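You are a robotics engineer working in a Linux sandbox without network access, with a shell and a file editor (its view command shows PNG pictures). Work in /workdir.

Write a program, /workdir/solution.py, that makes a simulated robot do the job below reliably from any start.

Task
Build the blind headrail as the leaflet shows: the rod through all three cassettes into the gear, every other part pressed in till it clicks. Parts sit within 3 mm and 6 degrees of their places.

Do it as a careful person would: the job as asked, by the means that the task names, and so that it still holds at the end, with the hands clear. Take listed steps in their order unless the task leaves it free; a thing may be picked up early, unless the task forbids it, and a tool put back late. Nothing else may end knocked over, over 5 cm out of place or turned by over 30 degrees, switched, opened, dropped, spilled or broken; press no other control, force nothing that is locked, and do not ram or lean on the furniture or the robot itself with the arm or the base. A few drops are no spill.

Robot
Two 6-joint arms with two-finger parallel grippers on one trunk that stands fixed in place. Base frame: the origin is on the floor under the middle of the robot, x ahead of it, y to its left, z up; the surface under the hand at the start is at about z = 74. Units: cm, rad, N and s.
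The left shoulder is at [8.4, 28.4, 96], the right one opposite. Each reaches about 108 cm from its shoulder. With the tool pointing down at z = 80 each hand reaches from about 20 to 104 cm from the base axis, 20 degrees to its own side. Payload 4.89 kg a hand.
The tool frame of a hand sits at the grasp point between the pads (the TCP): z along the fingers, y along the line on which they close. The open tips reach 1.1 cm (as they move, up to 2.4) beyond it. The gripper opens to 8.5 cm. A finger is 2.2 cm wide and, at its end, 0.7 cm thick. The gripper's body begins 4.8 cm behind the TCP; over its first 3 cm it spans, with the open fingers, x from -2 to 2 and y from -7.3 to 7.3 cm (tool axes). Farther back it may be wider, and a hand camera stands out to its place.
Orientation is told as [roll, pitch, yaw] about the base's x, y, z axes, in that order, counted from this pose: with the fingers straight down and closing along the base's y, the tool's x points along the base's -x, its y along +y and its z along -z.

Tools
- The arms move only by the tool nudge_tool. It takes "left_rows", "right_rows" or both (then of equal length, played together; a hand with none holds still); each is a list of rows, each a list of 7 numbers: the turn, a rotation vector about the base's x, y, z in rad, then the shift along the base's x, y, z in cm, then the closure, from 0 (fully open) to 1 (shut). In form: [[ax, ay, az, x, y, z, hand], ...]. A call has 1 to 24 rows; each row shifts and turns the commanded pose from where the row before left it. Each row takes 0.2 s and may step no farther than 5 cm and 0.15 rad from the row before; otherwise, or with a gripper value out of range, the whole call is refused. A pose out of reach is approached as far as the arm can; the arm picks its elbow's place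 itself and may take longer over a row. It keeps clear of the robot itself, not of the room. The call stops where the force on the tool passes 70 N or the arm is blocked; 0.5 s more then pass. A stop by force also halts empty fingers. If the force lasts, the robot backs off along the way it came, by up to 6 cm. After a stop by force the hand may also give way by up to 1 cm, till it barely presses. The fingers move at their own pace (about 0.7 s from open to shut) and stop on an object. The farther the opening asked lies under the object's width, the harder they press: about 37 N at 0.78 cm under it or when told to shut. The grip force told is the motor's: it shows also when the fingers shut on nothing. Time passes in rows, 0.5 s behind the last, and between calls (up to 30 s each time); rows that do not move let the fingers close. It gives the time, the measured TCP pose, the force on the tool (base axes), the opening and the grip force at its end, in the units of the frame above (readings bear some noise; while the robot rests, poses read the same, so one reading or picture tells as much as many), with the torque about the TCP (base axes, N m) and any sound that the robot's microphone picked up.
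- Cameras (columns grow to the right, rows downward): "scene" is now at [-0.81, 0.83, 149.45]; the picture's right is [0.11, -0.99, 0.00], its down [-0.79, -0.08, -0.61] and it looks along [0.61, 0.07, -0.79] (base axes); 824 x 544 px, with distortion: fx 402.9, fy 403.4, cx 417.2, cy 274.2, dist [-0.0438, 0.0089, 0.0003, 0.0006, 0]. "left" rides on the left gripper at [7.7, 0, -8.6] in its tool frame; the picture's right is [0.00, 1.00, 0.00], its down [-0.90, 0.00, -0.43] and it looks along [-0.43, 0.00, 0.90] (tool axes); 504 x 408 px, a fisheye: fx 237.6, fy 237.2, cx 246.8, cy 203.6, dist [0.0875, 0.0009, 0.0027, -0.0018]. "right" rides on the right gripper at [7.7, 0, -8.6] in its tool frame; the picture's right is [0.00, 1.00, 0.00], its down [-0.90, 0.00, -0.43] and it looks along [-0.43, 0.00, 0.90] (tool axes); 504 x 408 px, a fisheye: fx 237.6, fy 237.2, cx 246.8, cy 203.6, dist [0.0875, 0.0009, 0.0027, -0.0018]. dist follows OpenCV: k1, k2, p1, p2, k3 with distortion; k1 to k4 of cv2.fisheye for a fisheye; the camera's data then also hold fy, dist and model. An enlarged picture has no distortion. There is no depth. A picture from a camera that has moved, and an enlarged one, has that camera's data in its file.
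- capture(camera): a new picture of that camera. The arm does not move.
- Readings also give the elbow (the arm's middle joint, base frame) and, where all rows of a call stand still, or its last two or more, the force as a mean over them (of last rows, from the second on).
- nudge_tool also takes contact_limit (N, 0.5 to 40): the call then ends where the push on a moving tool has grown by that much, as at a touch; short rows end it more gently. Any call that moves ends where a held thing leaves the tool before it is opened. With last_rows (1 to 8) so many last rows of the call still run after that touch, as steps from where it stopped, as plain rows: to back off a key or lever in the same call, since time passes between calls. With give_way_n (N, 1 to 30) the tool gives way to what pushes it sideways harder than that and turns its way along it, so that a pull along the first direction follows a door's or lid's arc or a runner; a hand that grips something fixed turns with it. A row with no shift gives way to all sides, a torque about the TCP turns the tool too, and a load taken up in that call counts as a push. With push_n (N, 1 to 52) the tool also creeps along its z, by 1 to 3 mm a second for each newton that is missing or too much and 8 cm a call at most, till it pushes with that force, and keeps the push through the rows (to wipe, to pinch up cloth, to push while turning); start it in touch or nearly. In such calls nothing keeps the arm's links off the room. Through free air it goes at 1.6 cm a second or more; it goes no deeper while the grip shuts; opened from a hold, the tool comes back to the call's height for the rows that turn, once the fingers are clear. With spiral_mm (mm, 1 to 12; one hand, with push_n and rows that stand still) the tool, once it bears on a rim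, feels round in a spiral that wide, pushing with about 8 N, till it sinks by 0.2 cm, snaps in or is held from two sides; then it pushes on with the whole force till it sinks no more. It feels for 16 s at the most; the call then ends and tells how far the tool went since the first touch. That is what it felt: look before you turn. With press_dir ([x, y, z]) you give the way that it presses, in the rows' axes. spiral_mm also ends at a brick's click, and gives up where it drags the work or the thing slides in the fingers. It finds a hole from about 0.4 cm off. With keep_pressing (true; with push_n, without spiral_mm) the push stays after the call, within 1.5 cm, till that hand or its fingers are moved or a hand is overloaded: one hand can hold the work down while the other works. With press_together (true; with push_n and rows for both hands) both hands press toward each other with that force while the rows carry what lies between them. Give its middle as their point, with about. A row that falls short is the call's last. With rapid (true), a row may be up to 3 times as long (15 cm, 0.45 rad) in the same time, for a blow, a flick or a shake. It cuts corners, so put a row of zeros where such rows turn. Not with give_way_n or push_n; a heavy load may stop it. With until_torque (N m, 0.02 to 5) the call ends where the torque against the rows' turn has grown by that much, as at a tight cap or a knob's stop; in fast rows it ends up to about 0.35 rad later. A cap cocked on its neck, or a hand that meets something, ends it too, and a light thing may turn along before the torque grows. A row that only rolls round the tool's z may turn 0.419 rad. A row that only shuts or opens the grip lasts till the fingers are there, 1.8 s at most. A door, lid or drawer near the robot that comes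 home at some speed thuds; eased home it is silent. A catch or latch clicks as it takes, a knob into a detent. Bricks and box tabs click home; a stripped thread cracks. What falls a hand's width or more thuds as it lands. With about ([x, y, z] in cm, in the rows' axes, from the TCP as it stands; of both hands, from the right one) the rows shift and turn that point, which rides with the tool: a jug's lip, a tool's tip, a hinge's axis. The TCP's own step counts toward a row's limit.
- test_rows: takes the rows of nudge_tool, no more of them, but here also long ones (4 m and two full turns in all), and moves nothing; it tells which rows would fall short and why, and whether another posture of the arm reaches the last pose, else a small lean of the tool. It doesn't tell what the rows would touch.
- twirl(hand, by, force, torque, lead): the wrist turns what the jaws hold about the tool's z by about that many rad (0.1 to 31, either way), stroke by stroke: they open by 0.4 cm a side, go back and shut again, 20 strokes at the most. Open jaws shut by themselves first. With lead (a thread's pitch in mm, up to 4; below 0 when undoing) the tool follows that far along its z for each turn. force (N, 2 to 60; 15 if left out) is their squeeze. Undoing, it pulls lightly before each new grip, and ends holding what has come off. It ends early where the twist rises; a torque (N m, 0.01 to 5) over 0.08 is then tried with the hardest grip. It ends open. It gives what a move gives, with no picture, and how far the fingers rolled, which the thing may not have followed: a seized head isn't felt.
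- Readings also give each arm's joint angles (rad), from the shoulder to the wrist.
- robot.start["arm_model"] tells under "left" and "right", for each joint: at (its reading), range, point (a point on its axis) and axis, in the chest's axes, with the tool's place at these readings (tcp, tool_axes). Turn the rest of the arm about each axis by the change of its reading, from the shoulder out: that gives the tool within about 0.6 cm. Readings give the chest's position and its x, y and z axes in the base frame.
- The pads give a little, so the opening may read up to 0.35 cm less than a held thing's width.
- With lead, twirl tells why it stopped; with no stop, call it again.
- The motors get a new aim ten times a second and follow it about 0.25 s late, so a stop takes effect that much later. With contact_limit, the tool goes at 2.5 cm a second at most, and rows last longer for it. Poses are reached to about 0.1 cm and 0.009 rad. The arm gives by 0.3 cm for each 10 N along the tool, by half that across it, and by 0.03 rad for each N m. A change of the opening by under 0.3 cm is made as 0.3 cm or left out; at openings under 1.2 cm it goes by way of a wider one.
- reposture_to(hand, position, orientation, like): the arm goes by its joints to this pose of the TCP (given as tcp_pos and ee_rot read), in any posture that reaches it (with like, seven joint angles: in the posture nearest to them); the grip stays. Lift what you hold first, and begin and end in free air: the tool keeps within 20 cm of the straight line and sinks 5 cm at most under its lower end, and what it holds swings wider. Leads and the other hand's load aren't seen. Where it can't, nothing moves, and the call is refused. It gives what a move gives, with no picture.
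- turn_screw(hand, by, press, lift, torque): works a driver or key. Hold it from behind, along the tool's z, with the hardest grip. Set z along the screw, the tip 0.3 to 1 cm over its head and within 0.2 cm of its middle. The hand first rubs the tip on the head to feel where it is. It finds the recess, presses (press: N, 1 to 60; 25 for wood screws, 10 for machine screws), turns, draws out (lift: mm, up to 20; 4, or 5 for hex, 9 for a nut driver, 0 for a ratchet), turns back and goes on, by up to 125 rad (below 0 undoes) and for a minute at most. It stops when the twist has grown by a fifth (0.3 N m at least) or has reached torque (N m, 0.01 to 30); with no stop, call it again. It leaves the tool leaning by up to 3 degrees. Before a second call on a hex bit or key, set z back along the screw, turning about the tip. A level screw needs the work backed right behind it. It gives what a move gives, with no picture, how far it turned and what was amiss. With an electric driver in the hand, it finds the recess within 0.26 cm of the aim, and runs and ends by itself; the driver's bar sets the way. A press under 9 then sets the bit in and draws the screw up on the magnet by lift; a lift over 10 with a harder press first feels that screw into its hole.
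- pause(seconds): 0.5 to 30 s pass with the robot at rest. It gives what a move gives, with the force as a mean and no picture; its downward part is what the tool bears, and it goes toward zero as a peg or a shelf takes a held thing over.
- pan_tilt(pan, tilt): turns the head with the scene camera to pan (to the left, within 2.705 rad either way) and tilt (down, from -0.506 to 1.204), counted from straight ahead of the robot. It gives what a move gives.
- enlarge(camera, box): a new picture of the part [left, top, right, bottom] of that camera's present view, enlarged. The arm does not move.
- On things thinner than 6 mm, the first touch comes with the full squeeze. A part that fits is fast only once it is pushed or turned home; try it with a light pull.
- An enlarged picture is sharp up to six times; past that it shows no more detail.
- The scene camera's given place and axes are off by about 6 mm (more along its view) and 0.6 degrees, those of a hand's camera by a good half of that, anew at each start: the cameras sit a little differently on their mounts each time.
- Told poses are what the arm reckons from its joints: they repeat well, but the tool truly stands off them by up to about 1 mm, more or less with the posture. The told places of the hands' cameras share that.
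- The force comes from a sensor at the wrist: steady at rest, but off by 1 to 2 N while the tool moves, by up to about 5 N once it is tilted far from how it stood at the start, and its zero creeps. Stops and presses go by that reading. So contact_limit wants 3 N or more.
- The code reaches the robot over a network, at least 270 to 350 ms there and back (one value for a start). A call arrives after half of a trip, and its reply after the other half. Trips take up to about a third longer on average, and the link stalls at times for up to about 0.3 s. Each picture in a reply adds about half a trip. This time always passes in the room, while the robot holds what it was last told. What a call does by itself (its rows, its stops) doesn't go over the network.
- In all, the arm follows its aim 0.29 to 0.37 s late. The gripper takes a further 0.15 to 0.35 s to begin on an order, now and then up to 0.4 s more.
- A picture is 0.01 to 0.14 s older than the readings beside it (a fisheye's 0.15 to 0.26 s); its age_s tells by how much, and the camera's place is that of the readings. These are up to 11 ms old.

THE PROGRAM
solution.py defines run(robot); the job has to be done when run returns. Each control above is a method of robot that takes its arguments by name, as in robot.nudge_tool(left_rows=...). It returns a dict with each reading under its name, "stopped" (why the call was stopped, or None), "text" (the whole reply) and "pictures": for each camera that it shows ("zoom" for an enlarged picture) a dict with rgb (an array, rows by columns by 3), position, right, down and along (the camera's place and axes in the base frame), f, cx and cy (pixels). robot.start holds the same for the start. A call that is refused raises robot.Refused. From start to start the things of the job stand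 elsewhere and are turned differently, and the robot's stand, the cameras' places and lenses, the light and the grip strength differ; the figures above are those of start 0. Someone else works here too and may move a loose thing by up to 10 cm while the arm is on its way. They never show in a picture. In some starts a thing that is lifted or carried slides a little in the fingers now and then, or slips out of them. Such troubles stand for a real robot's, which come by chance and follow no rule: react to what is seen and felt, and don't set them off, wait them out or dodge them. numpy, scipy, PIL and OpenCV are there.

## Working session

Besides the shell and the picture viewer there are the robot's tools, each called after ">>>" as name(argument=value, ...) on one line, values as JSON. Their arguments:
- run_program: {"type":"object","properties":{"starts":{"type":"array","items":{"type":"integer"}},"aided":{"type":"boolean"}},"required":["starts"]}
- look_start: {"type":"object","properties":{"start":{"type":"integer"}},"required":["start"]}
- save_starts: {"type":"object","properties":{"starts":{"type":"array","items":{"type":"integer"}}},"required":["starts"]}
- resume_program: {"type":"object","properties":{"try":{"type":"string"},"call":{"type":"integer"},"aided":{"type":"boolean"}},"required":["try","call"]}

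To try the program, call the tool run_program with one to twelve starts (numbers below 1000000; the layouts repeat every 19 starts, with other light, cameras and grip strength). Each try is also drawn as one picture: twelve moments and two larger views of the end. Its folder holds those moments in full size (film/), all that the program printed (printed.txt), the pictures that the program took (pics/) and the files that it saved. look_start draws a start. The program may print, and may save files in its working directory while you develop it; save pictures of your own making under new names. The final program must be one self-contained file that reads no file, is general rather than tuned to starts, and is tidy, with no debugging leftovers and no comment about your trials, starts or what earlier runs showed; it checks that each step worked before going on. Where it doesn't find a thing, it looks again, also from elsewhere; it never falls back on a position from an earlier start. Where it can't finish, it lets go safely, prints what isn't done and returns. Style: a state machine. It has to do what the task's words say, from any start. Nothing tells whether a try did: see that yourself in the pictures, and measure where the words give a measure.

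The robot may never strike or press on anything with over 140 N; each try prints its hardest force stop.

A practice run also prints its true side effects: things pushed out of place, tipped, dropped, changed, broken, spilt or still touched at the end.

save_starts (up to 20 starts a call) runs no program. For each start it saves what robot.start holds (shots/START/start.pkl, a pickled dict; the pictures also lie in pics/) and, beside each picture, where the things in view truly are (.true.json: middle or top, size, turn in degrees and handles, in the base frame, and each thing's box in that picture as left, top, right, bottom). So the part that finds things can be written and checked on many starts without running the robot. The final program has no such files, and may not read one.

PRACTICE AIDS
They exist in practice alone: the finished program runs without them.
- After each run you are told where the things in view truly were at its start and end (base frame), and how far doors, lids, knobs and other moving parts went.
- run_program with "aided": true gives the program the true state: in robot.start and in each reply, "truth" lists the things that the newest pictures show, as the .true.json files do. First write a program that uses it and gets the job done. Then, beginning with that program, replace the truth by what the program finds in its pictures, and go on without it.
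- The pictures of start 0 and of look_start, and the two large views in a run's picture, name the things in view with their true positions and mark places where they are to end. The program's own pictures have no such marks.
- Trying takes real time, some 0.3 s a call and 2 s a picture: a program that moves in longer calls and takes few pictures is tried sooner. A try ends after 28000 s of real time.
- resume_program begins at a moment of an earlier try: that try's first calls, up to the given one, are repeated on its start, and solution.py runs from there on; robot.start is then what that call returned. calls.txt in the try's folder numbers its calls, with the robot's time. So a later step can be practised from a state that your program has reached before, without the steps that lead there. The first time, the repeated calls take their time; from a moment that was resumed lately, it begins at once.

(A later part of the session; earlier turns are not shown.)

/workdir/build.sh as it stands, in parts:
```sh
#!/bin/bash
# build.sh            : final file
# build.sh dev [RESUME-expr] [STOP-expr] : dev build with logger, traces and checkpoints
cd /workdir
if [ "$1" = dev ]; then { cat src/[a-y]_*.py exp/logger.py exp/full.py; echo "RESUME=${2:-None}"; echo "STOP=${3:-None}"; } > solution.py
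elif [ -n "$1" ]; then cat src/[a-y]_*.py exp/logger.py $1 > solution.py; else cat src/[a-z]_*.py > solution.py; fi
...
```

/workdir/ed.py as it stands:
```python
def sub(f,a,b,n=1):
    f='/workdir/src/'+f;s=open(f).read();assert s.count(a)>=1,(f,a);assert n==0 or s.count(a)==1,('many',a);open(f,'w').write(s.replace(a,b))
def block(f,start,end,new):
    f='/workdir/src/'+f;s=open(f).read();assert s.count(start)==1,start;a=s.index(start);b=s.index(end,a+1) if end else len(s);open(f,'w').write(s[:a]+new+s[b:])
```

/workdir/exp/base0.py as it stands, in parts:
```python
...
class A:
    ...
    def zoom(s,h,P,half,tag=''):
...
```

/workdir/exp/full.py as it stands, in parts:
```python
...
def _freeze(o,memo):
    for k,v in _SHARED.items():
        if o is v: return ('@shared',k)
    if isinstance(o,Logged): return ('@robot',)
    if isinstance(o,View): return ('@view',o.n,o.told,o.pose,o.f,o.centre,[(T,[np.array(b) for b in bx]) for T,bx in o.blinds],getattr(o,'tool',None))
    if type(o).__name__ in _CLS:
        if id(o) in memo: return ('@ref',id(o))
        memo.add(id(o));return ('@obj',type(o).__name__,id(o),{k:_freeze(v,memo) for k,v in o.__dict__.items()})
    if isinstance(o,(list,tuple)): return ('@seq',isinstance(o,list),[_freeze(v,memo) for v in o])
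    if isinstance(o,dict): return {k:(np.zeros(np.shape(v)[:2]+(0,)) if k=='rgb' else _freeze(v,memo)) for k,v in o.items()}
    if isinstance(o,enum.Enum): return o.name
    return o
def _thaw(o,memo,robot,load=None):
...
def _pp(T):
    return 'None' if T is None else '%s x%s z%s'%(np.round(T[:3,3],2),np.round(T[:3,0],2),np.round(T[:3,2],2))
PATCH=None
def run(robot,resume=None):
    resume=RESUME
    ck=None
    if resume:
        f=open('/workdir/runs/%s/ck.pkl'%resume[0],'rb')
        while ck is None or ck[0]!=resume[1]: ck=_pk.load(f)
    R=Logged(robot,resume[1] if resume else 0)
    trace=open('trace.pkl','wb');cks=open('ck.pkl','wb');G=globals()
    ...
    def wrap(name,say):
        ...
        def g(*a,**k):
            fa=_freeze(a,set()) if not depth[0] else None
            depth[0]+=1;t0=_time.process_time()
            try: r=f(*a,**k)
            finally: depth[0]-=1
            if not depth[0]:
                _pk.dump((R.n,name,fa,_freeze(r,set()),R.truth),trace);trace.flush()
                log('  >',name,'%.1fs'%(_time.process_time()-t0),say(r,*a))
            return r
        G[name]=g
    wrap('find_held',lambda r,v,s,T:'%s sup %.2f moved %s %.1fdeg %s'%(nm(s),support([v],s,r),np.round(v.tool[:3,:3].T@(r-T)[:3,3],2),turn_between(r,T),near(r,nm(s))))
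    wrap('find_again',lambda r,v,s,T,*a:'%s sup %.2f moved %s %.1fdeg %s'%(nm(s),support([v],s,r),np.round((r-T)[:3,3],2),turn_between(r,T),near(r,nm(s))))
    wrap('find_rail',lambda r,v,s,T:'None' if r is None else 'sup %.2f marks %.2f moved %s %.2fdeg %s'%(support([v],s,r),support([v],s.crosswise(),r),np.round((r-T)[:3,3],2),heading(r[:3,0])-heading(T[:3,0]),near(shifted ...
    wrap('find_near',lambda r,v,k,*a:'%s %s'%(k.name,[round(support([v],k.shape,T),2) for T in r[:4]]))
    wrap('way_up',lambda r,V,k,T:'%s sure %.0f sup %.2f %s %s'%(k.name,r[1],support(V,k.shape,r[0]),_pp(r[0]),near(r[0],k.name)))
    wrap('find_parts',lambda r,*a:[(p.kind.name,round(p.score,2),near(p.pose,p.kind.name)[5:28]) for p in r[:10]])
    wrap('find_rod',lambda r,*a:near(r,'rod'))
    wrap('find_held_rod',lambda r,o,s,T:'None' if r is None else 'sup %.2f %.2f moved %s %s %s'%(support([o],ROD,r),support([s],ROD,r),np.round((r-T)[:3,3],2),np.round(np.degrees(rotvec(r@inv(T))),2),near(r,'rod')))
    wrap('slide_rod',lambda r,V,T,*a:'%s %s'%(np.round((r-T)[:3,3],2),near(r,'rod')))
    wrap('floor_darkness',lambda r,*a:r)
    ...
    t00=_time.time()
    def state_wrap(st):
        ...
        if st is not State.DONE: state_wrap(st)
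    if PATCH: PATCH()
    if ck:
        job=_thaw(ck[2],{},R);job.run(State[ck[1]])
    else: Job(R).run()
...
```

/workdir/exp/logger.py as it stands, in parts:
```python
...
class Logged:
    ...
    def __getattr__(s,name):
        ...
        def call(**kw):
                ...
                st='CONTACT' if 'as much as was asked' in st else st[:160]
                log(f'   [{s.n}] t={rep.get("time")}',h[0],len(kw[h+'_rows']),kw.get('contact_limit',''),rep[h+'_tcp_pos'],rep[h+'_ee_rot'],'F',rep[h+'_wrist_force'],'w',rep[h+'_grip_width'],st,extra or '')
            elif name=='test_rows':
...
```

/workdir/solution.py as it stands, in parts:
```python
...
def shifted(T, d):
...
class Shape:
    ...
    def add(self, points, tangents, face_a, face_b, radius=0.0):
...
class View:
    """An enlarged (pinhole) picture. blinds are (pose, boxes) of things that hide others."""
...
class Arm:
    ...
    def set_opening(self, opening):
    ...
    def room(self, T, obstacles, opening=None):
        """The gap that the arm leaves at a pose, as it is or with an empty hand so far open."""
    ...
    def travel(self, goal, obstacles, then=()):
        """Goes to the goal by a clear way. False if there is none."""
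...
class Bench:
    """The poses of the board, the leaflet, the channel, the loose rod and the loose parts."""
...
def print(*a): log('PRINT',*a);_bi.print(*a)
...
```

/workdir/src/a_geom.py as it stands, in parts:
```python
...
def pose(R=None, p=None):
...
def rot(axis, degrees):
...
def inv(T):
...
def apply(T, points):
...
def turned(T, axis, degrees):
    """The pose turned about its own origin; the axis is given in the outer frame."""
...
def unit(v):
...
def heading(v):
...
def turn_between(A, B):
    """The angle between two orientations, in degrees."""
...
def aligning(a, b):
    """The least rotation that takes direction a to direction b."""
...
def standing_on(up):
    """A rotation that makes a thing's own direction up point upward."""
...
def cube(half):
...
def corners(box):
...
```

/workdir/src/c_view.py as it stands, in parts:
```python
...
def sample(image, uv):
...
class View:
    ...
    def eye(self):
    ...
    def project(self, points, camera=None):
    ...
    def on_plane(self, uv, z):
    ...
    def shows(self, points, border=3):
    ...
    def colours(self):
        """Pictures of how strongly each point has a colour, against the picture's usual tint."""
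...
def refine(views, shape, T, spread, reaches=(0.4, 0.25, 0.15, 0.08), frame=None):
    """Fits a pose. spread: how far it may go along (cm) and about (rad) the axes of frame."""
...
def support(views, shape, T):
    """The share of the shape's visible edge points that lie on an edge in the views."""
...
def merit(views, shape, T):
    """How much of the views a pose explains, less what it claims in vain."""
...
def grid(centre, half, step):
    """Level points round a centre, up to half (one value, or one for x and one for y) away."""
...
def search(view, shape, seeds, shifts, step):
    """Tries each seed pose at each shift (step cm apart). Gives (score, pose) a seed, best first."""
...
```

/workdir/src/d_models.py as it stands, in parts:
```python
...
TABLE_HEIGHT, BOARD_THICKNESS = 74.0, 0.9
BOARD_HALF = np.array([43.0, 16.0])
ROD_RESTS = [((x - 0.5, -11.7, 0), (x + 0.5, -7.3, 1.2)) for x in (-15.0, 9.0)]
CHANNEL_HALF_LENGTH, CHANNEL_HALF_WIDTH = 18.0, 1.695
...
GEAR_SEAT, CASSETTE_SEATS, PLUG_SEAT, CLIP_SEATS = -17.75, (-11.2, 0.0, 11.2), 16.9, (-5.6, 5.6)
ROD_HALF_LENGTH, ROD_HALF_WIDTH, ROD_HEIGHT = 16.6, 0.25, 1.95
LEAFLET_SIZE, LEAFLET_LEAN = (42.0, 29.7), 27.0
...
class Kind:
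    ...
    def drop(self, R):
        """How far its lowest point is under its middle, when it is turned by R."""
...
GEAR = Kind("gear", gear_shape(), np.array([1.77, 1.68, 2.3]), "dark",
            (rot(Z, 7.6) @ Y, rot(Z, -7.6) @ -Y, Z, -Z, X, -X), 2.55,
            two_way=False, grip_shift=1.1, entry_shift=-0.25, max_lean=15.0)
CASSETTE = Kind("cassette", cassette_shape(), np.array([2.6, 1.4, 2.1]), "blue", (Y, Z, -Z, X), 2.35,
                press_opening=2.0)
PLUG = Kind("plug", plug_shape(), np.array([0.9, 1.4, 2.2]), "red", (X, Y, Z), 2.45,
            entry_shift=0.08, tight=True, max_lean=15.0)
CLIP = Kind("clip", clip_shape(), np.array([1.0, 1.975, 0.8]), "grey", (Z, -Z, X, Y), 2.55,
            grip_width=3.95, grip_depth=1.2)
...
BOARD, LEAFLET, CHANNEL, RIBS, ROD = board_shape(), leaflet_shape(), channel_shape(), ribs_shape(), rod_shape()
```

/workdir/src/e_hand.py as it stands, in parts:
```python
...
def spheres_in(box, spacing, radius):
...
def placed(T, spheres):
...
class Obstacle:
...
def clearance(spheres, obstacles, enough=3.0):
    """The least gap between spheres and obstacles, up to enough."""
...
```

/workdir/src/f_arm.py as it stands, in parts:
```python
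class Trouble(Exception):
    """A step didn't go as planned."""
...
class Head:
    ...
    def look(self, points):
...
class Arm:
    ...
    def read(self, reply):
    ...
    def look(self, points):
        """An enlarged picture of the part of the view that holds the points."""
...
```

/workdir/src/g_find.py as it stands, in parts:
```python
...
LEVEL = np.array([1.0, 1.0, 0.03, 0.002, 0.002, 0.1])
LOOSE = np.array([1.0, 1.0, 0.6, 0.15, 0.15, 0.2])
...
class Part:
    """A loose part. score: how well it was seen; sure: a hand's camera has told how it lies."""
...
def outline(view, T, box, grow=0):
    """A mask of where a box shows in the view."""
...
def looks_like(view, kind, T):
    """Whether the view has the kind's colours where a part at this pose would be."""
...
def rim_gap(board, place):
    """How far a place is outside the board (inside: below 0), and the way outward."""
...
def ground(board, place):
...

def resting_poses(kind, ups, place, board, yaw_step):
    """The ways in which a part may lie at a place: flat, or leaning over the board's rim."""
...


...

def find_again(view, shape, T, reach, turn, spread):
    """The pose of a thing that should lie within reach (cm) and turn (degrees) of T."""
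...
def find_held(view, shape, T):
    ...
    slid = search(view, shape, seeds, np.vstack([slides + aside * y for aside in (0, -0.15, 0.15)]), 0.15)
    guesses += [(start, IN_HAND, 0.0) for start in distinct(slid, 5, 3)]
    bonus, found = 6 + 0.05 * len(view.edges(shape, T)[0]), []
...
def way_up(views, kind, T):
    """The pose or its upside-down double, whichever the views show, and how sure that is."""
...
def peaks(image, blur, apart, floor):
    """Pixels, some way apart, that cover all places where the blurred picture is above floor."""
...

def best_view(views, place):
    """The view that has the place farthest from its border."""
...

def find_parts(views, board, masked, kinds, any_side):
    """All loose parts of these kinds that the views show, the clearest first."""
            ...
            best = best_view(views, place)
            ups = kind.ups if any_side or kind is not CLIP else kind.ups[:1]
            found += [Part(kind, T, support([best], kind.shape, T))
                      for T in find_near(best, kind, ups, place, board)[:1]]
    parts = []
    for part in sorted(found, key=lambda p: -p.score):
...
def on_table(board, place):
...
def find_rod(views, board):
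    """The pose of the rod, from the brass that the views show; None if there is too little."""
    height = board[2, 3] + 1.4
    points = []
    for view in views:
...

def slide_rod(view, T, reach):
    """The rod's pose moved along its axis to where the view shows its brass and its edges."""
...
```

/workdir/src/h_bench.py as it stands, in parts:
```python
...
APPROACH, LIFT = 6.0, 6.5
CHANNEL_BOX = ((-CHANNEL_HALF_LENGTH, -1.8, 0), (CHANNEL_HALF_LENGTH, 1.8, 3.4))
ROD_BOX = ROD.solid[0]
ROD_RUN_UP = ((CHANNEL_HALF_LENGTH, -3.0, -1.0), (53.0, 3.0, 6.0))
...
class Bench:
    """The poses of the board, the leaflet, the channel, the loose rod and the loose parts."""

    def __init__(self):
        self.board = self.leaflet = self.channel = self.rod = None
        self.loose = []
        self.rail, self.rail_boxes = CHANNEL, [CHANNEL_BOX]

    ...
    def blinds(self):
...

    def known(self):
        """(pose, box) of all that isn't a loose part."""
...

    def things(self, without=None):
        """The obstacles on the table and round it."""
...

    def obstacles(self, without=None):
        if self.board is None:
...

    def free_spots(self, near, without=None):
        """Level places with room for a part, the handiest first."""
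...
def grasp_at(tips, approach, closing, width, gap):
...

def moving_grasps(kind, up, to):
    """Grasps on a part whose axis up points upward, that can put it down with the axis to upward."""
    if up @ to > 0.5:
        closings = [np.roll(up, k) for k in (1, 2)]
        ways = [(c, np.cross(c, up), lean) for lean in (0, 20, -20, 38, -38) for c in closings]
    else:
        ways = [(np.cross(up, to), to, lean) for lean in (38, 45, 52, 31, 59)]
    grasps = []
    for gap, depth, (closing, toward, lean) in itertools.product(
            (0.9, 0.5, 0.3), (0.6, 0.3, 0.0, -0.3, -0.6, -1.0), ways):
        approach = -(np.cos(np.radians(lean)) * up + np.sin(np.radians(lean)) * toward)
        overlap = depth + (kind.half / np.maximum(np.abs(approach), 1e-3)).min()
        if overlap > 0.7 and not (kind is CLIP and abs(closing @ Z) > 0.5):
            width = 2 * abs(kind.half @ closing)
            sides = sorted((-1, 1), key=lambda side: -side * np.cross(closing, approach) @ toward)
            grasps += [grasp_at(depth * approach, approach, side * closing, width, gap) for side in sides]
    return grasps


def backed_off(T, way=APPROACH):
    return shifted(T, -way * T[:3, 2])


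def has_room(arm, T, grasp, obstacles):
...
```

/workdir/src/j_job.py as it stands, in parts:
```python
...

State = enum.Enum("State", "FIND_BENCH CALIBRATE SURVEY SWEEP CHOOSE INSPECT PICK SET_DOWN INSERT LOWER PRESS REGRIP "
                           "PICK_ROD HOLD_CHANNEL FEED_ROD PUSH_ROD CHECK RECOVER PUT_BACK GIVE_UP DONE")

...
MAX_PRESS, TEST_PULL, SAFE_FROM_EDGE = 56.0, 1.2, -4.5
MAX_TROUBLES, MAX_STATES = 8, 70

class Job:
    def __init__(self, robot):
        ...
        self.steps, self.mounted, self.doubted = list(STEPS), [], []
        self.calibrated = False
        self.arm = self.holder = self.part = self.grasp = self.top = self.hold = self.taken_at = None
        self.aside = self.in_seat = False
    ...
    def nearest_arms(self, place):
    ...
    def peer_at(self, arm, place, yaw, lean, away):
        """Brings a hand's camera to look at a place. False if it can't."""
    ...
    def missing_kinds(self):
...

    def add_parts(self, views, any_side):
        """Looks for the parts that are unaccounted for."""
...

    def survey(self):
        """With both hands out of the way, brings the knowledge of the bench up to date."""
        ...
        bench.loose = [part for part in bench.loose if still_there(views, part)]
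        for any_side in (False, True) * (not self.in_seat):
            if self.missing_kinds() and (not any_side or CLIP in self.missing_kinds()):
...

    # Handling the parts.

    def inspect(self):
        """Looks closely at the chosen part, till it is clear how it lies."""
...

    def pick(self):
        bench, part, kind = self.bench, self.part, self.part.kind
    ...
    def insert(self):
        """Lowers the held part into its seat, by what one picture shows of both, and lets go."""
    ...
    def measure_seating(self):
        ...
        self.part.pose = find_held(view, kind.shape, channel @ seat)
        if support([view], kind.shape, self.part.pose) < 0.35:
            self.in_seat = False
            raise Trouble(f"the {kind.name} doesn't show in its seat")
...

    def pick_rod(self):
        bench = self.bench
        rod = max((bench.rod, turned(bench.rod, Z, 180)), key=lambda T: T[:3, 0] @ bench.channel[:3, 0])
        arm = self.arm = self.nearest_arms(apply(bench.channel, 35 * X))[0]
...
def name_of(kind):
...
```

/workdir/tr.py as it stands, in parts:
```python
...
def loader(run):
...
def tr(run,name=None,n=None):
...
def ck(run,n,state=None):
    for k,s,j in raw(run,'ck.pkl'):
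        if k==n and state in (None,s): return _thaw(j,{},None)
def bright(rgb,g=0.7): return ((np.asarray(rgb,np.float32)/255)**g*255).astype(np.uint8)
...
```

View /tmp/a.png

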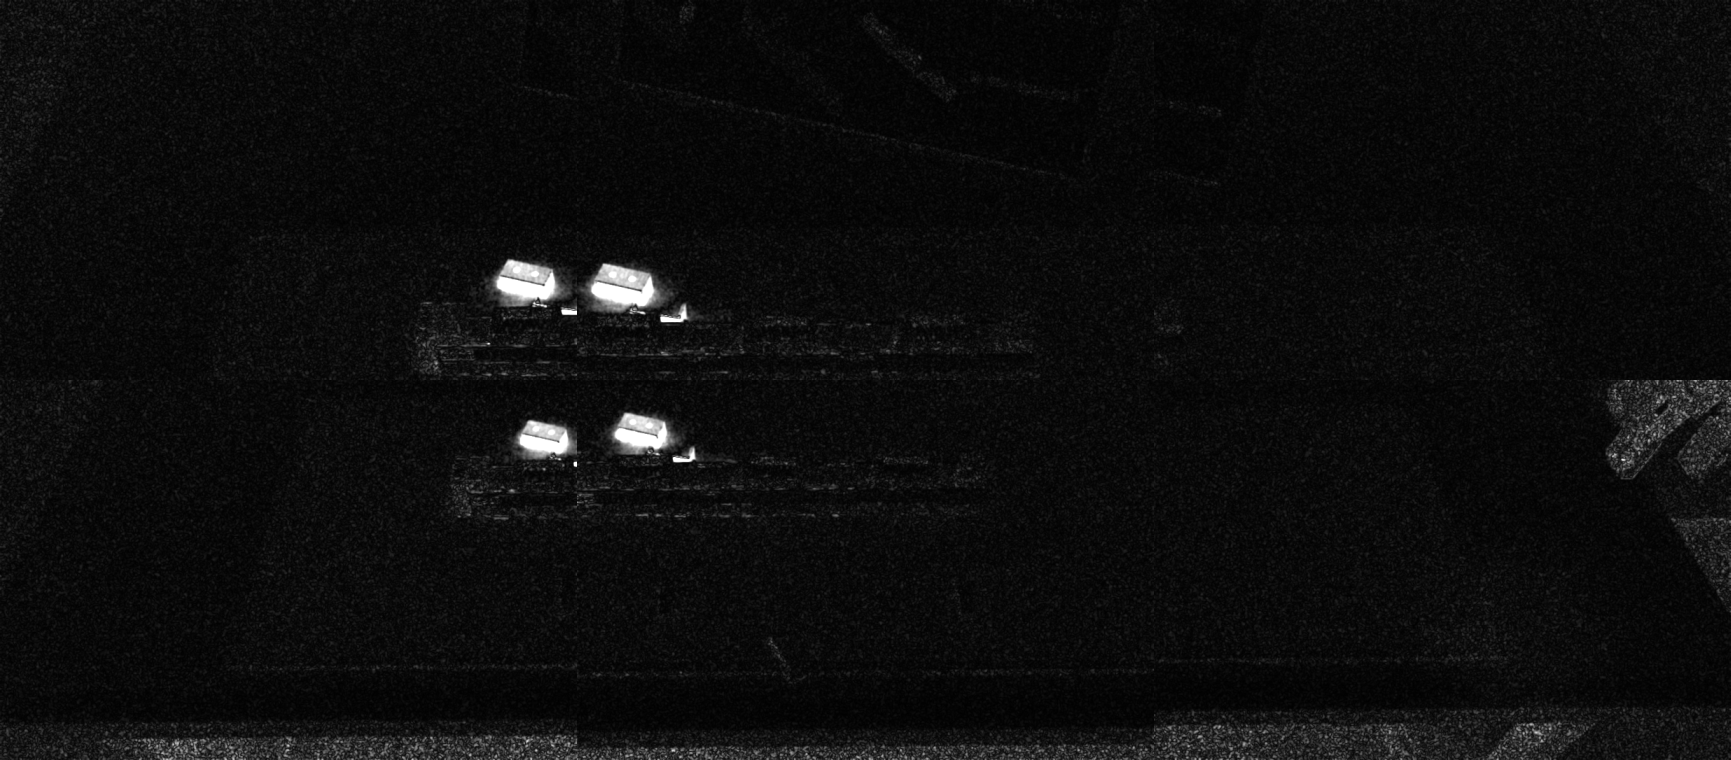

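```bash
cd /workdir && cp -r src /tmp/src_022 && python3 - <<'E'
exec(open('ed.py').read())
# ---- finding
block('g_find.py','def resting_poses(','def find_again(','''def resting_poses(kind, ups, place, board):
    """The ways in which a part may lie at a place: flat, or leaning over the board's rim."""
    gap, outward = rim_gap(board, place)
    slopes, level = [np.eye(3)], ground(board, place)
    if abs(gap) < 3.5:
        slopes += [rot(np.cross(Z, outward), lean) for lean in (12, 23)]
        level = board[2, 3] - BOARD_THICKNESS / 2
    poses = []
    for up in ups:
        R = standing_on(up)
        full = 180 if kind is PLUG or (kind.two_way and abs(up @ Z) > 0.9) else 360
        poses += [pose(slope @ rot(Z, yaw) @ R, [*place[:2], level + kind.drop(R)])
                  for slope in slopes for yaw in range(0, full, 12)]
    return poses


def tumbled_poses(kind, place, board):
    """The ways in which a part may lean on something or lie on it, with one of its axes level."""
    half_turn = 180 if kind.two_way else 360
    poses = []
    for level, tilts, yaws in ((X, 360, half_turn), (Y, 360, half_turn), (Z, half_turn, 360)):
        for tilt in range(0, tilts, 15):
            R = rot(X, tilt) @ aligning(level, X)
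            poses += [pose(rot(Z, yaw) @ R, [*place[:2], ground(board, place) + kind.drop(R) + height])
                      for yaw in range(0, yaws, 12) for height in (0.2, 1.7, 3.2, 4.5)]
    return poses


def distinct(poses, count, degrees):
    """The first so many poses that differ in their turn or height."""
    kept = []
    for T in poses:
        if all(turn_between(T, other) > degrees or abs(T - other)[2, 3] > 2.5 for other in kept):
            kept.append(T)
            if len(kept) == count:
                break
    return kept


def find_near(view, kind, seeds, spread, reach=2.25, count=6, possible=lambda T: True):
    """The poses of a part that best fit the view within reach of the seeds, the best first."""
    found = search(view, kind.shape, seeds, grid(np.zeros(3), reach, 0.25), 0.25)
    likely = (T for score, T in found[:count ** 2 + 4] if score > 0.42 and possible(T))
    poses = [refine([view], kind.shape, T, spread, (0.35, 0.25, 0.15, 0.1)) for T in distinct(likely, count, 11)]
    poses = [T for T in poses if looks_like(view, kind, T)]
    if kind in (GEAR, CASSETTE):
        poses += [T @ pose(rot(X, 180)) for T in poses]
    return sorted(poses, key=lambda T: -merit([view], kind.shape, T))


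''')
sub('g_find.py','for start in distinct(slid, 5, 3)]','for start in distinct((start for _, start in slid), 5, 3)]')
sub('g_find.py','''            ups = kind.ups if any_side or kind is not CLIP else kind.ups[:1]
            found += [Part(kind, T, support([best], kind.shape, T))
                      for T in find_near(best, kind, ups, place, board)[:1]]
''','''            seeds = resting_poses(kind, kind.ups if any_side or kind is not CLIP else kind.ups[:1], place, board)
            poses = find_near(best, kind, seeds, LOOSE if abs(rim_gap(board, place)[0]) < 3.5 else LEVEL)
            found += [Part(kind, T, support([best], kind.shape, T)) for T in poses[:1]]
''')
sub('g_find.py','def find_parts(views, board, masked, kinds, any_side):','def find_parts(views, board, masked, kinds, any_side=False):')
sub('g_find.py','def best_view(views, place):','''def changes(earlier, views, board, gone, known):
    """Where the views differ from earlier ones, the clearest first. gone, known: (pose, box) of things."""
    height, found = board[2, 3] + 2.0, []
    for old, view in zip(earlier, views):
        scale = view.scale(view.on_plane(view.centre, height))
        change = np.sqrt(view.smooth + 4) - np.sqrt(old.smooth + 4)
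        change = np.abs(change - np.median(change[::4, ::4], axis=(0, 1))).max(2) > 0.55
        change = cv2.morphologyEx(change.astype(np.float32), cv2.MORPH_OPEN, np.ones((3, 3)))
        for things, weight in ((gone, 0.04), (known, 0.0)):
            for T, box in things:
                change[outline(view, T, box, 0.6 * scale)] *= weight
        strength = cv2.GaussianBlur(change, (0, 0), scale)
        found += [(strength[v, u], view.on_plane((u, v), height)) for u, v in peaks(change, scale, 4 * scale, 0.015)]
    places = []
    for _, place in sorted(found, key=lambda item: -item[0]):
        if on_table(board, place) and all(np.linalg.norm(place - other) > 3.5 for other in places):
            places.append(place)
    return places


def best_view(views, place):''')
sub('g_find.py','def slide_rod(view, T, reach):','''def place_rod(views, board):
    """The pose of the loose rod from two close views, which also tell how high its ends lie."""
    T = find_rod(views[:1], board)
    if T is None:
        return None
    ends = apply(T, np.outer((-1, 1), ROD_HALF_LENGTH * X))
    rays = (views[0].eye - ends) / (views[0].eye - ends)[:, 2:]

    def brass(line):
        points = np.linspace(*line, 80)
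        points = points[views[1].shows(points)]
        return np.clip(sample(views[1].colours["brass"], views[1].project(points)), 0, 0.5).sum() if len(points) else 0

    a, b = max((ends + rays * np.c_[[u, v]] for u, v in itertools.product(np.arange(-2.2, 6, 0.2), repeat=2)), key=brass)
    T = pose(aligning(unit((b - a) * (1, 1, 0)), b - a) @ rot(Z, heading(b - a)), (a + b) / 2)
    for view, reach in zip(views, (7.0, 1.0)):
        T = refine(views, ROD, slide_rod(view, T, reach), [0.2, 0.3, 0.3, 0.002, 0.02, 0.02], (0.3, 0.2, 0.12), T)
    heights = apply(inv(board) @ T, np.outer((-1, 1), ROD_HALF_LENGTH * X))[:, 2]
    for level in (ROD_ON_RESTS, ROD_HALF_WIDTH):
        if np.abs(heights - level).max() < 0.45:
            T = pose(rot(Z, heading(T[:3, 0])), [*T[:2, 3], board[2, 3] + level])
    return T if support(views, ROD, T) > 0.25 else None


def slide_rod(view, T, reach):''')
sub('g_find.py','height = board[2, 3] + 1.4\n','height = board[2, 3] + ROD_ON_RESTS\n')
sub('d_models.py','ROD_HALF_LENGTH, ROD_HALF_WIDTH, ROD_HEIGHT = 16.6, 0.25, 1.95','ROD_HALF_LENGTH, ROD_HALF_WIDTH, ROD_HEIGHT, ROD_ON_RESTS = 16.6, 0.25, 1.95, 1.4')
# ---- bench
sub('h_bench.py','''CHANNEL_BOX = ((-CHANNEL_HALF_LENGTH, -1.8, 0), (CHANNEL_HALF_LENGTH, 1.8, 3.4))
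''','''CHANNEL_BOXES = [((-CHANNEL_HALF_LENGTH, y0, 0), (CHANNEL_HALF_LENGTH, y1, top))
                 for y0, y1, top in ((-1.8, -1.46, 3.4), (-1.5, 1.5, 0.4), (1.46, 1.8, 3.4))]
OVER_CHANNEL = [((-19, -3.9, 2.6), (19, 3.9, 10)), ((-18, -1.2, 0), (18, 1.2, 3))]
''')
sub('h_bench.py','''    """The poses of the board, the leaflet, the channel, the loose rod and the loose parts."""
''','''    """Where the board, the leaflet, the channel, the loose rod and the loose parts are.

    leads are places where a missing part may lie."""
''')
sub('h_bench.py','''        self.loose = []
        self.rail, self.rail_boxes = CHANNEL, [CHANNEL_BOX]''','''        self.loose, self.leads = [], []
        self.rail, self.rail_boxes = CHANNEL, list(CHANNEL_BOXES)''')
block('h_bench.py','    def known(self):','    def things(','''    def movables(self):
        """(pose, box) of the loose parts and the loose rod."""
        return [(p.pose, p.kind.box) for p in self.loose] + [(self.rod, ROD_BOX)] * (self.rod is not None)

    def known(self):
        """(pose, box) of all that is known to be on the table."""
        return (self.movables() + [(T, box) for T, boxes in self.blinds() for box in boxes]
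                + [(self.board, box) for box in ROD_RESTS])

    def could_rest(self, part, T):
        """Whether the part at this pose would neither float nor be inside something else."""
        points = placed(T, np.vstack([spheres_in(box, 0.8, 0.0) for box in part.kind.shape.solid]))
        others = [Obstacle(*thing) for thing in self.known() if thing[0] is not part.pose]
        return -0.65 < clearance(points, others + self.table()) < 0.8

''')
block('h_bench.py','    def obstacles(self','    def free_spots','''    def table(self):
        x, y = BOARD_HALF + 0.3
        return [Obstacle(self.board, ((-66, -21, -75), (66, 61, -BOARD_THICKNESS))),
                Obstacle(self.board, ((-x, -y, -3), (x, y, 0)))]

    def obstacles(self, without=None):
        if self.board is None:
            return [Obstacle(pose(), ((25, -100, 0), (130, 100, TABLE_HEIGHT + 8)))]
        return self.things(without) + self.table() + [Obstacle(pose(None, p), cube(4.5)) for p in self.leads]

''')
block('h_bench.py','def moving_grasps(','def backed_off','''def moving_grasps(kind, up, to):
    """Grasps on a part whose axis up points upward, that can put it down with the axis to upward."""
    if up @ to > 0.5:
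        closings = [np.roll(up, k) for k in (1, 2)]
        ways = [(c, np.cross(c, up), lean) for lean in (0, 20, -20, 38, -38) for c in closings]
        shifts = (0, -1, 1)
    else:
        ways = [(np.cross(up, to), to, lean) for lean in (38, 45, 52, 31, 59)]
        shifts = (0,)
    grasps = []
    for shift, gap, depth, (closing, toward, lean) in itertools.product(
            shifts, (0.9, 0.5, 0.3), (0.6, 0.3, 0.0, -0.3, -0.6, -1.0, -1.35, -1.8), ways):
        approach = -(np.cos(np.radians(lean)) * up + np.sin(np.radians(lean)) * toward)
        tips = depth * approach + shift * (abs(kind.half @ toward) - 0.4) * toward
        overlap = ((kind.half + np.sign(approach) * tips) / np.maximum(np.abs(approach), 1e-3)).min()
        hollow = kind is CLIP and (abs(closing @ Z) > 0.5 or abs(closing @ X) > 0.5 and up @ Z < -0.5)
        if overlap > 0.7 and not hollow:
            sides = sorted((-1, 1), key=lambda side: -side * np.cross(closing, approach) @ toward)
            grasps += [grasp_at(tips, approach, side * closing, 2 * abs(kind.half @ closing), gap) for side in sides]
    return grasps


''')
# ---- job
sub('j_job.py','''State = enum.Enum("State", "FIND_BENCH CALIBRATE SURVEY SWEEP CHOOSE INSPECT PICK SET_DOWN INSERT LOWER PRESS REGRIP "
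                           "PICK_ROD HOLD_CHANNEL FEED_ROD PUSH_ROD CHECK RECOVER PUT_BACK GIVE_UP DONE")''','''State = enum.Enum("State", """FIND_BENCH CALIBRATE SURVEY FOLLOW_LEAD SWEEP CHOOSE
                              INSPECT PICK SET_DOWN INSERT LOWER PRESS REGRIP
                              INSPECT_ROD PICK_ROD HOLD_CHANNEL FEED_ROD PUSH_ROD
                              CHECK RECOVER PUT_BACK GIVE_UP DONE""")''')
sub('j_job.py','MAX_TROUBLES, MAX_STATES = 8, 70','MAX_TROUBLES, MAX_STATES = 12, 130')
sub('j_job.py','''        self.calibrated = False
''','''        self.calibrated, self.last_survey = False, None
''')
block('j_job.py','    def add_parts(','    def survey(','''    def add_parts(self, views, any_side=False):
        """Looks for the parts that are unaccounted for. any_side: a clip may have fallen over."""
        bench = self.bench
        found = find_parts(views, bench.board, bench.known(), self.missing_kinds(), any_side)
        for part in sorted(found, key=lambda p: 0.15 * sum(overlap(p, d) for d in self.doubted) - p.score):
            if part.kind in self.missing_kinds() and not any(overlap(part, p) for p in bench.loose):
                bench.loose.append(part)

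''')
block('j_job.py','        for any_side in (False, True) * (not','    # Handling the parts.','''        if self.in_seat:
            return State.HOLD_CHANNEL if threaded else State.PRESS
        if self.missing_kinds():
            self.add_parts(views)
        if self.last_survey:
            earlier, gone = self.last_survey
            bench.leads = (changes(earlier, views, bench.board, gone, bench.movables())[:4] + bench.leads)[:6]
        self.last_survey = views, bench.movables()
        return State.CHOOSE

    def follow_lead(self):
        """Looks closely at a place where the scene has changed since a part went missing."""
        bench = self.bench
        for kind in self.missing_kinds():
            part = Part(kind, pose(None, bench.leads[0]), 0.0)
            if self.examine(part, 1.5):
                bench.loose.append(part)
                break
        bench.leads.pop(0)
        return State.CHOOSE

    def sweep(self):
        """Looks along the channel and all over the table with the hands' cameras for what is needed next."""
        bench, kind = self.bench, self.steps[0][0]
        sights = [(apply(bench.channel, x * X), -25, 28) for x in (0, -13, 13)]
        sights += [(apply(bench.board, (x, y, 0)), 0, 36) for x in range(-50, 51, 25) for y in (-6, 16, 38)]
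        for place, lean, away in sights:
            arm = self.nearest_arms(place)[0]
            if self.peer_at(arm, place, heading(place * (0, 1, 0) + (60, 0, 0)), lean, away):
                view = arm.look(place + away / 2 * corners(((-1, -1, 0), (1, 1, 0))))
                view.blinds += bench.blinds()
                if kind is ROD:
                    bench.rod = find_rod([view], bench.board)
                else:
                    self.add_parts([view], lean != 0 or self.troubles > 3)
            if bench.rod is not None if kind is ROD else any(p.kind is kind for p in bench.loose):
                return State.CHOOSE
        raise Trouble(f"the {name_of(kind)} doesn't show anywhere")

    def choose(self):
        """Decides what to take next: a part that is in the way, or else what the step needs."""
        bench = self.bench
        kind, seat = self.steps[0]
        if not self.missing_kinds():
            bench.leads = []
        if bench.leads:
            return State.FOLLOW_LEAD
        zones = [Obstacle(bench.channel, box) for box in OVER_CHANNEL]
        if kind is ROD and bench.rod is not None:
            zones += [Obstacle(bench.channel, ROD_RUN_UP), Obstacle(bench.rod, ((-6, -2.5, -2), (6, 2.5, 4)))]
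        parts = [p for p in bench.loose if clearance(placed(p.pose, spheres_in(p.kind.box, 1, 0)), zones) < 0.1]
        parts = parts or [p for p in bench.loose if p.kind is kind]
        if not parts:
            return State.INSPECT_ROD if kind is ROD and bench.rod is not None else State.SWEEP
        near = apply(bench.channel, (seat or 0) * X)
        self.part = min(parts, key=lambda p: (not p.sure, np.linalg.norm(p.place - near)))
        self.aside = self.part.kind is not kind
        return State.PICK if self.part.sure else State.INSPECT

''')
block('j_job.py','    def inspect(self):','    def pick(self):','''    def examine(self, part, doubt=0.0):
        """Looks at a part from several sides till it is clear how it lies. False if it isn't there.

        doubt: how much farther than usual it may be from its place."""
        bench, kind, place = self.bench, part.kind, part.place
        level = part.pose[:3, 2] if abs(part.up @ Z) < 0.5 else part.pose[:3, 0]
        yaws = sorted(((heading(level) + a + 180) % 360 - 180 for a in (45, 135, 225, 315)), key=abs)
        sights = [(yaw, 20, 19) for yaw in yaws] + [(yaw, 0, 22) for yaw in yaws + [0]]
        if kind is PLUG or doubt:
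            sights.insert(0 if doubt else 1, (0, -25, 18))
        possible = functools.partial(bench.could_rest, part)
        views, poses, best, fit = [], [], None, 0.0
        for arm, (yaw, lean, away) in itertools.product(self.nearest_arms(place), sights):
            if not any(self.peer_at(arm, place, yaw, lean, away + more) for more in (0, 5)):
                continue
            views.append(arm.look(place + corners(cube(np.linalg.norm(kind.half) + 0.3 + doubt))))
            views[-1].blinds += bench.blinds()
            for tumbled in (False, True):
                seeds = (tumbled_poses(kind, place, bench.board) if tumbled
                         else resting_poses(kind, kind.ups, place, bench.board))
                poses += find_near(views[-1], kind, seeds, LOOSE, 2.25 + doubt, 20 if tumbled else 6, possible)[:4]
                poses = list(filter(possible, (refine(views, kind.shape, T, LOOSE, (0.3, 0.2, 0.12, 0.08))
                                               for T in poses)))
                best = max(poses, key=lambda T: merit(views, kind.shape, T), default=None)
                fit = 0.0 if best is None else support(views, kind.shape, best)
                if fit > 0.7:
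                    break
            if fit > 0.5:
                best, sureness = way_up(views, kind, best)
                place = best[:3, 3]
                if sureness > 20 and len(views) >= (2 if fit > 0.7 else 3) or len(views) == 5:
                    break
            elif len(views) >= (3 if poses else 2):
                break
        if fit > 0.5:
            part.pose, part.sure = best, True
        return fit > 0.5

    def inspect(self):
        if self.examine(self.part):
            return State.PICK
        self.bench.loose.remove(self.part)
        self.doubted.append(self.part)
        raise Trouble(f"no {self.part.kind.name} shows where one was seen")

''')
sub('j_job.py','''        if support([view], kind.shape, self.part.pose) < 0.35:
            self.in_seat''','''        if support([view], kind.shape, self.part.pose) < 0.35 and not arm.clicked:
            self.in_seat''')
sub('j_job.py','''    def pick_rod(self):
''','''    def inspect_rod(self):
        """Looks at the rod from the side and from above."""
        bench, views = self.bench, []
        place, along = bench.rod[:3, 3], heading(bench.rod[:3, 0])
        arm = self.nearest_arms(apply(bench.channel, 35 * X))[0]
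        for turns, lean in (((90, -90), 12), ((0, 180), -15)):
            yaws = sorted(((along + turn + 180) % 360 - 180 for turn in turns), key=lambda yaw: abs(yaw - 20))
            if not any(self.peer_at(arm, place, yaw, lean, away) for away in (30, 36, 25) for yaw in yaws):
                raise Trouble("the hand can't get a look at the rod")
            views.append(arm.look(apply(bench.rod, corners(((-21, -4, -1.5), (21, 4, 4))))))
            views[-1].blinds += bench.blinds()
        rod = place_rod(views[::-1], bench.board)
        if rod is None:
            raise Trouble("no rod shows where it was seen")
        bench.rod = rod
        return State.PICK_ROD

    def pick_rod(self):
''')
sub('j_job.py','rod = max((bench.rod, turned(bench.rod, Z, 180)), key','rod = max((bench.rod, bench.rod @ pose(rot(Z, 180))), key')
E
grep -n 'CHANNEL_BOX\b' src/*; grep -n 'def pick_rod' -A24 src/j_job.py
```

```text
583:    def pick_rod(self):
584-        bench = self.bench
585-        rod = max((bench.rod, bench.rod @ pose(rot(Z, 180))), key=lambda T: T[:3, 0] @ bench.channel[:3, 0])
586-        arm = self.arm = self.nearest_arms(apply(bench.channel, 35 * X))[0]
587-        for overhang, gap in itertools.product(ROD_OVERHANG + np.array([0, -1, 1, -2, 2]), (1.0, 0.5)):
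588-            tips = np.array([overhang - ROD_HALF_LENGTH, 0, -0.35])
589-            tips[2] = max(tips[2], ground(bench.board, apply(rod, tips)) + 0.17 - apply(rod, tips * X)[2])
590-            grasp = grasp_at(tips, -Z, Y, 2 * ROD_HALF_WIDTH, gap)
591-            at = rod @ grasp.tool
592-            if has_room(arm, at, grasp, bench.obstacles(ROD)) and self.bring(arm, backed_off(at), [at]):
593-                break
594-        else:
595-            raise Trouble("the hand can't get at the rod")
596-        arm.set_opening(grasp.opening)
597-        view = arm.look(apply(rod, corners(((tips[0] - 14, -2, 0), (tips[0] + 3, 2, 0)))))
598-        view.blinds += bench.blinds()
599-        rod = find_again(view, ROD, rod, 1.2, 2.4, [0.5, 0.5, 0.03, 0.001, 0.001, 0.02])
600-        rod = shifted(rod, rod[:3, 0] * ((bench.rod[:3, 3] - rod[:3, 3]) @ rod[:3, 0]))
601-        if support([view], ROD, rod) < 0.4:
602-            raise Trouble("the rod isn't where it was")
603-        at = rod @ grasp.tool
604-        if any(arm.steer(backed_off(at, way), step, 6) for way, step in ((2.5, 0.5), (0, 0.3))):
605-            if distance(arm.pose, at) > 0.2:
606-                raise Trouble("the hand met something on its way to the rod")
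607-        self.part, self.grasp, self.hold, self.taken_at = None, grasp, inv(arm.pose) @ rod, at
```

```bash
cd /workdir && python3 - <<'E'
exec(open('ed.py').read())
sub('j_job.py','rod = place_rod(views[::-1], bench.board)','rod = place_rod(views, bench.board)')
s=open('exp/full.py').read()
s=s.replace("wrap('find_rod',","wrap('place_rod',lambda r,V,*a:'None' if r is None else '%s sup %.2f %s'%(_pp(r),support(V,ROD,r),near(r,'rod')))\n    wrap('changes',lambda r,*a:[list(np.round(p[:2],1)) for p in r[:6]].__repr__().replace('np.float64',''))\n    wrap('find_rod',")
s=s.replace("fa=_freeze(a,set()) if not depth[0] else None","fa=_freeze(a if name!='find_near' else a[:2]+(a[2][:1],)+a[3:6],set()) if not depth[0] else None")
s=s.replace("lambda r,v,k,*a:'%s %s'%(k.name,[round","lambda r,v,k,*a:'%s %d %s'%(k.name,len(a[0]),[round")
s=s.replace("if PATCH: PATCH()","if PATCH: PATCH(R)")
s=s.replace("if isinstance(o,View): return ('@view',o.n","if isinstance(o,View): return ('@view',getattr(o,'n',None)")
s=s.replace("job=_thaw(ck[2],{},R);job.run","job=_thaw(ck[2],{},R,lambda o:_load(resume[0],o));job.run")
s=s.replace("PATCH=None\n","""PATCH=None
def _load(run,o):
    import glob,os
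    _,n,told,P,f,c,bl,tool=o;d='/workdir/runs/'+run
    ns=[int(l.split(']')[0][4:]) for l in open(d+'/out.txt') if l.startswith('   [') and '] enlarge' in l]
    fs=sorted(glob.glob(d+'/pics/*zoom.png'),key=lambda f:int(os.path.basename(f).split('_')[0]))
    v=View(dict(rgb=cv2.imread(dict(zip(ns[::-1],fs[::-1]))[n])[...,::-1].copy(),right=told[:3,0],down=told[:3,1],along=told[:3,2],position=told[:3,3],f=f,cx=c[0]+.5,cy=c[1]+.5),np.eye(4),bl);v.pose=P;v.n=n;return v
""")
open('exp/full.py','w').write(s)
open('exp/drops.py','w').write('''
def PATCH(R):
    """dev only: lets things fall on the channel on purpose"""
    rng=np.random.default_rng(int(abs(np.sum(R.start['pictures']['scene']['position']))*1000)+SEED);done=set()
    import sys
    mh,mr,pr=Job.measure_hold,Job.measure_rod,Job.pick_rod
    def drop(job,T):
        arm=job.arm
        for up in np.arange(0,5,.5):
            if arm.room(shifted(T,up*Z),job.obstacles(arm))>.3: break
        if not arm.travel(shifted(T,up*Z),job.obstacles(arm)): return
        arm.set_opening(arm.opening+1.3);raise Trouble('TEST DROP')
    def hold(job):
        if sys._getframe(1).f_code.co_name=='insert' and len(job.steps) not in done:
            done.add(len(job.steps))
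            if rng.random()<P_DROP:
                T=job.arm.aim@job.hold;C=job.bench.channel
                T=shifted(turned(turned(T,Z,rng.uniform(-50,50)*(rng.random()<.6)),C[:3,1],rng.uniform(-25,25)),C[:3,:3]@[rng.uniform(-5,5),rng.uniform(-2.2,2.2),rng.uniform(-2,0)])
                drop(job,T@inv(job.hold))
        return mh(job)
    phase=rng.integers(4);count=[0]
    def rod(job,*a):
        count[0]+=1
        if 'rod' not in done and count[0]==phase and phase in (1,2):
            done.add('rod');drop(job,turned(shifted(job.arm.aim,[rng.uniform(-2,2)*(phase==1),0,0]),Z,rng.uniform(-10,10)*(phase==1)))
        return mr(job,*a)
    def pick(job):
        r=pr(job)
        if 'rod' not in done and phase in (0,3):
            done.add('rod');s=rng.uniform(0,.9) if phase else rng.uniform(0,.15)
            drop(job,turned(shifted(job.taken_at,6.5*Z+s*(job.arm.aim-job.taken_at)[:3,3]*(1,1,0)),Z,rng.uniform(-15,15)))
        return r
    Job.measure_hold,Job.measure_rod,Job.pick_rod=hold,rod,pick
''')
s=open('build.sh').read()
s=s.replace('exp/full.py;','exp/full.py; [ -n "$4" ] && cat $4; echo "$5";')
open('build.sh','w').write(s)
s=open('tr.py').read()
s=s.replace("return _thaw(j,{},None)","return _thaw(j,{},None,loader(run))")
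open('tr.py','w').write(s)
E
cat build.sh; ./build.sh dev None "lambda job,st: job.troubles>5" exp/drops.py "SEED=0;P_DROP=0.7"; python3 -m pyflakes solution.py 2>&1 | head
cat > /tmp/v1.py <<'E'
exec(open('/workdir/tr.py').read())
import time
A=[a[0] for k,nm,a,r,t in tr('022_start5','find_parts')]
j=ck('022_start5',544);j2=ck('022_start5',575)
def tiles(n,V): 
    out=[]
    for k,v in zip(range(n-5,n+1),V):
        out.append(loader('022_start5')(('@view',k,v.told,v.pose,v.f,v.centre,[],None)))
    return out
t0=time.time()
print(changes(tiles(544,A[1]),A[1],j.bench.board,Bench.movables(j.bench),Bench.movables(j2.bench)[:1]),time.time()-t0)
print(changes(tiles(445,A[1]),tiles(544,A[1]),j.bench.board,[],[]))
E
python3 /tmp/v1.py;  python3 /tmp/t4.py | head -8
```

```text
#!/bin/bash
# build.sh            : final file
# build.sh dev [RESUME-expr] [STOP-expr] : dev build with logger, traces and checkpoints
cd /workdir
if [ "$1" = dev ]; then { cat src/[a-y]_*.py exp/logger.py exp/full.py; [ -n "$4" ] && cat $4; echo "$5"; echo "RESUME=${2:-None}"; echo "STOP=${3:-None}"; } > solution.py
elif [ -n "$1" ]; then cat src/[a-y]_*.py exp/logger.py $1 > solution.py; else cat src/[a-z]_*.py > solution.py; fi
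python3 -m py_compile solution.py
python3.13: No module named pyflakes
[array([64.715,  5.986, 76.902]), array([65.76 , 10.736, 76.902]), array([69.166,  7.508, 76.902])] 0.8179893493652344
[array([ 40.827, -23.6  ,  76.902]), array([ 63.123, -17.844,  76.902]), array([ 66.353, -68.19 ,  76.902]), array([ 63.154, -10.604,  76.902]), array([62.013, -4.319, 76.902]), array([ 44.768, -24.947,  76.902]), array([63.072, 13.208, 76.902]), array([63.066,  0.569, 76.902]), array([63.992, 18.009, 76.902]), array([ 59.016, -19.818,  76.902]), array([63.674,  7.573, 76.902]), array([59.292, -7.65 , 76.902]), array([58.943, 16.061, 76.902]), array([ 64.056, -21.951,  76.902]), array([ 58.085, -15.479,  76.902]), array([ 62.311, -69.085,  76.902]), array([60.518,  4.323, 76.902]), array([66.022, -7.242, 76.902]), array([ 42.857, -28.168,  76.902]), array([ 67.296, -13.671,  76.902]), array([ 68.457, -19.727,  76.902])]
0 2.1s cl:M13 ge:t39 ge:tR31 pl:t54 pl:t14 ca:t37 ca:t38 ca:SHIFT1 ca:t37 ca:t30 ca:t38 cl:M3
1 2.8s ca:t37 ca:t38 pl:t37 pl:SHIFT0 ge:t38 ge:SHIFT7 cl:M13 ca:SHIFT0 ca:t37 cl:NONE ca:t38 ca:t37
2 2.5s ca:t37 ca:t38 pl:SHIFT1 pl:SHIFT1 ca:t37 ca:t38 cl:M0 ge:t38 ge:SHIFT7 cl:MR0 ca:t30 ca:SHIFT13
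3 3.5s pl:SHIFT1 pl:SHIFT1 ca:t37 ca:t38 ge:t38 ge:t38 cl:M0 cl:M0 ca:SHIFT0 ca:t30 ca:t38 ca:t37
4 2.1s pl:tL30 pl:t38 ca:t37 ca:t31 ca:t31 ca:tR37 cl:M0 ca:t37 ca:t38 cl:M1 ge:t38 ge:SHIFT7
5 7.7s cl:NONE ca:SHIFT0 ca:t31 ca:t37 ca:t38 ca:SHIFT12 ca:t26 cl:M0 pl:SHIFTL10 pl:tL27 ge:t39 ge:tR32
6 1.5s pl:t37 pl:t38 cl:M7 ca:t38 ca:tR37 ca:t42 ca:t34 ge:t38 ge:t38 cl:M0 ca:t38 ca:t37
7 2.1s ca:t49 ca:t28 ca:t37 ca:t38 ca:t38 ca:t37 pl:t31/0.5 pl:t37 cl:M0 cl:M3 ge:t29 ge:SHIFT13
```

```bash
cd /workdir && python3 - <<'E'
exec(open('ed.py').read())
sub('h_bench.py','''    for shift, gap, depth, (closing, toward, lean) in itertools.product(
            shifts, (0.9, 0.5, 0.3), (0.6, 0.3, 0.0, -0.3, -0.6, -1.0, -1.35, -1.8), ways):
''','''    cases = itertools.product(shifts, (0.9, 0.5, 0.3), (0.6, 0.3, 0.0, -0.3, -0.6, -1.0, -1.35, -1.8), ways)
    for shift, gap, depth, (closing, toward, lean) in sorted(cases, key=lambda case: case[2] < -1.0):
''')
s=open('exp/logger.py').read()
s=s.replace("'w',rep[h+'_grip_width'],st","'w',rep[h+'_grip_width'],'g',rep[h+'_grasp_force'],st")
open('exp/logger.py','w').write(s)
E
./build.sh dev None "lambda job,st: job.troubles>5" exp/drops.py "SEED=0;P_DROP=0.7"
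```

```text
(no output)
```

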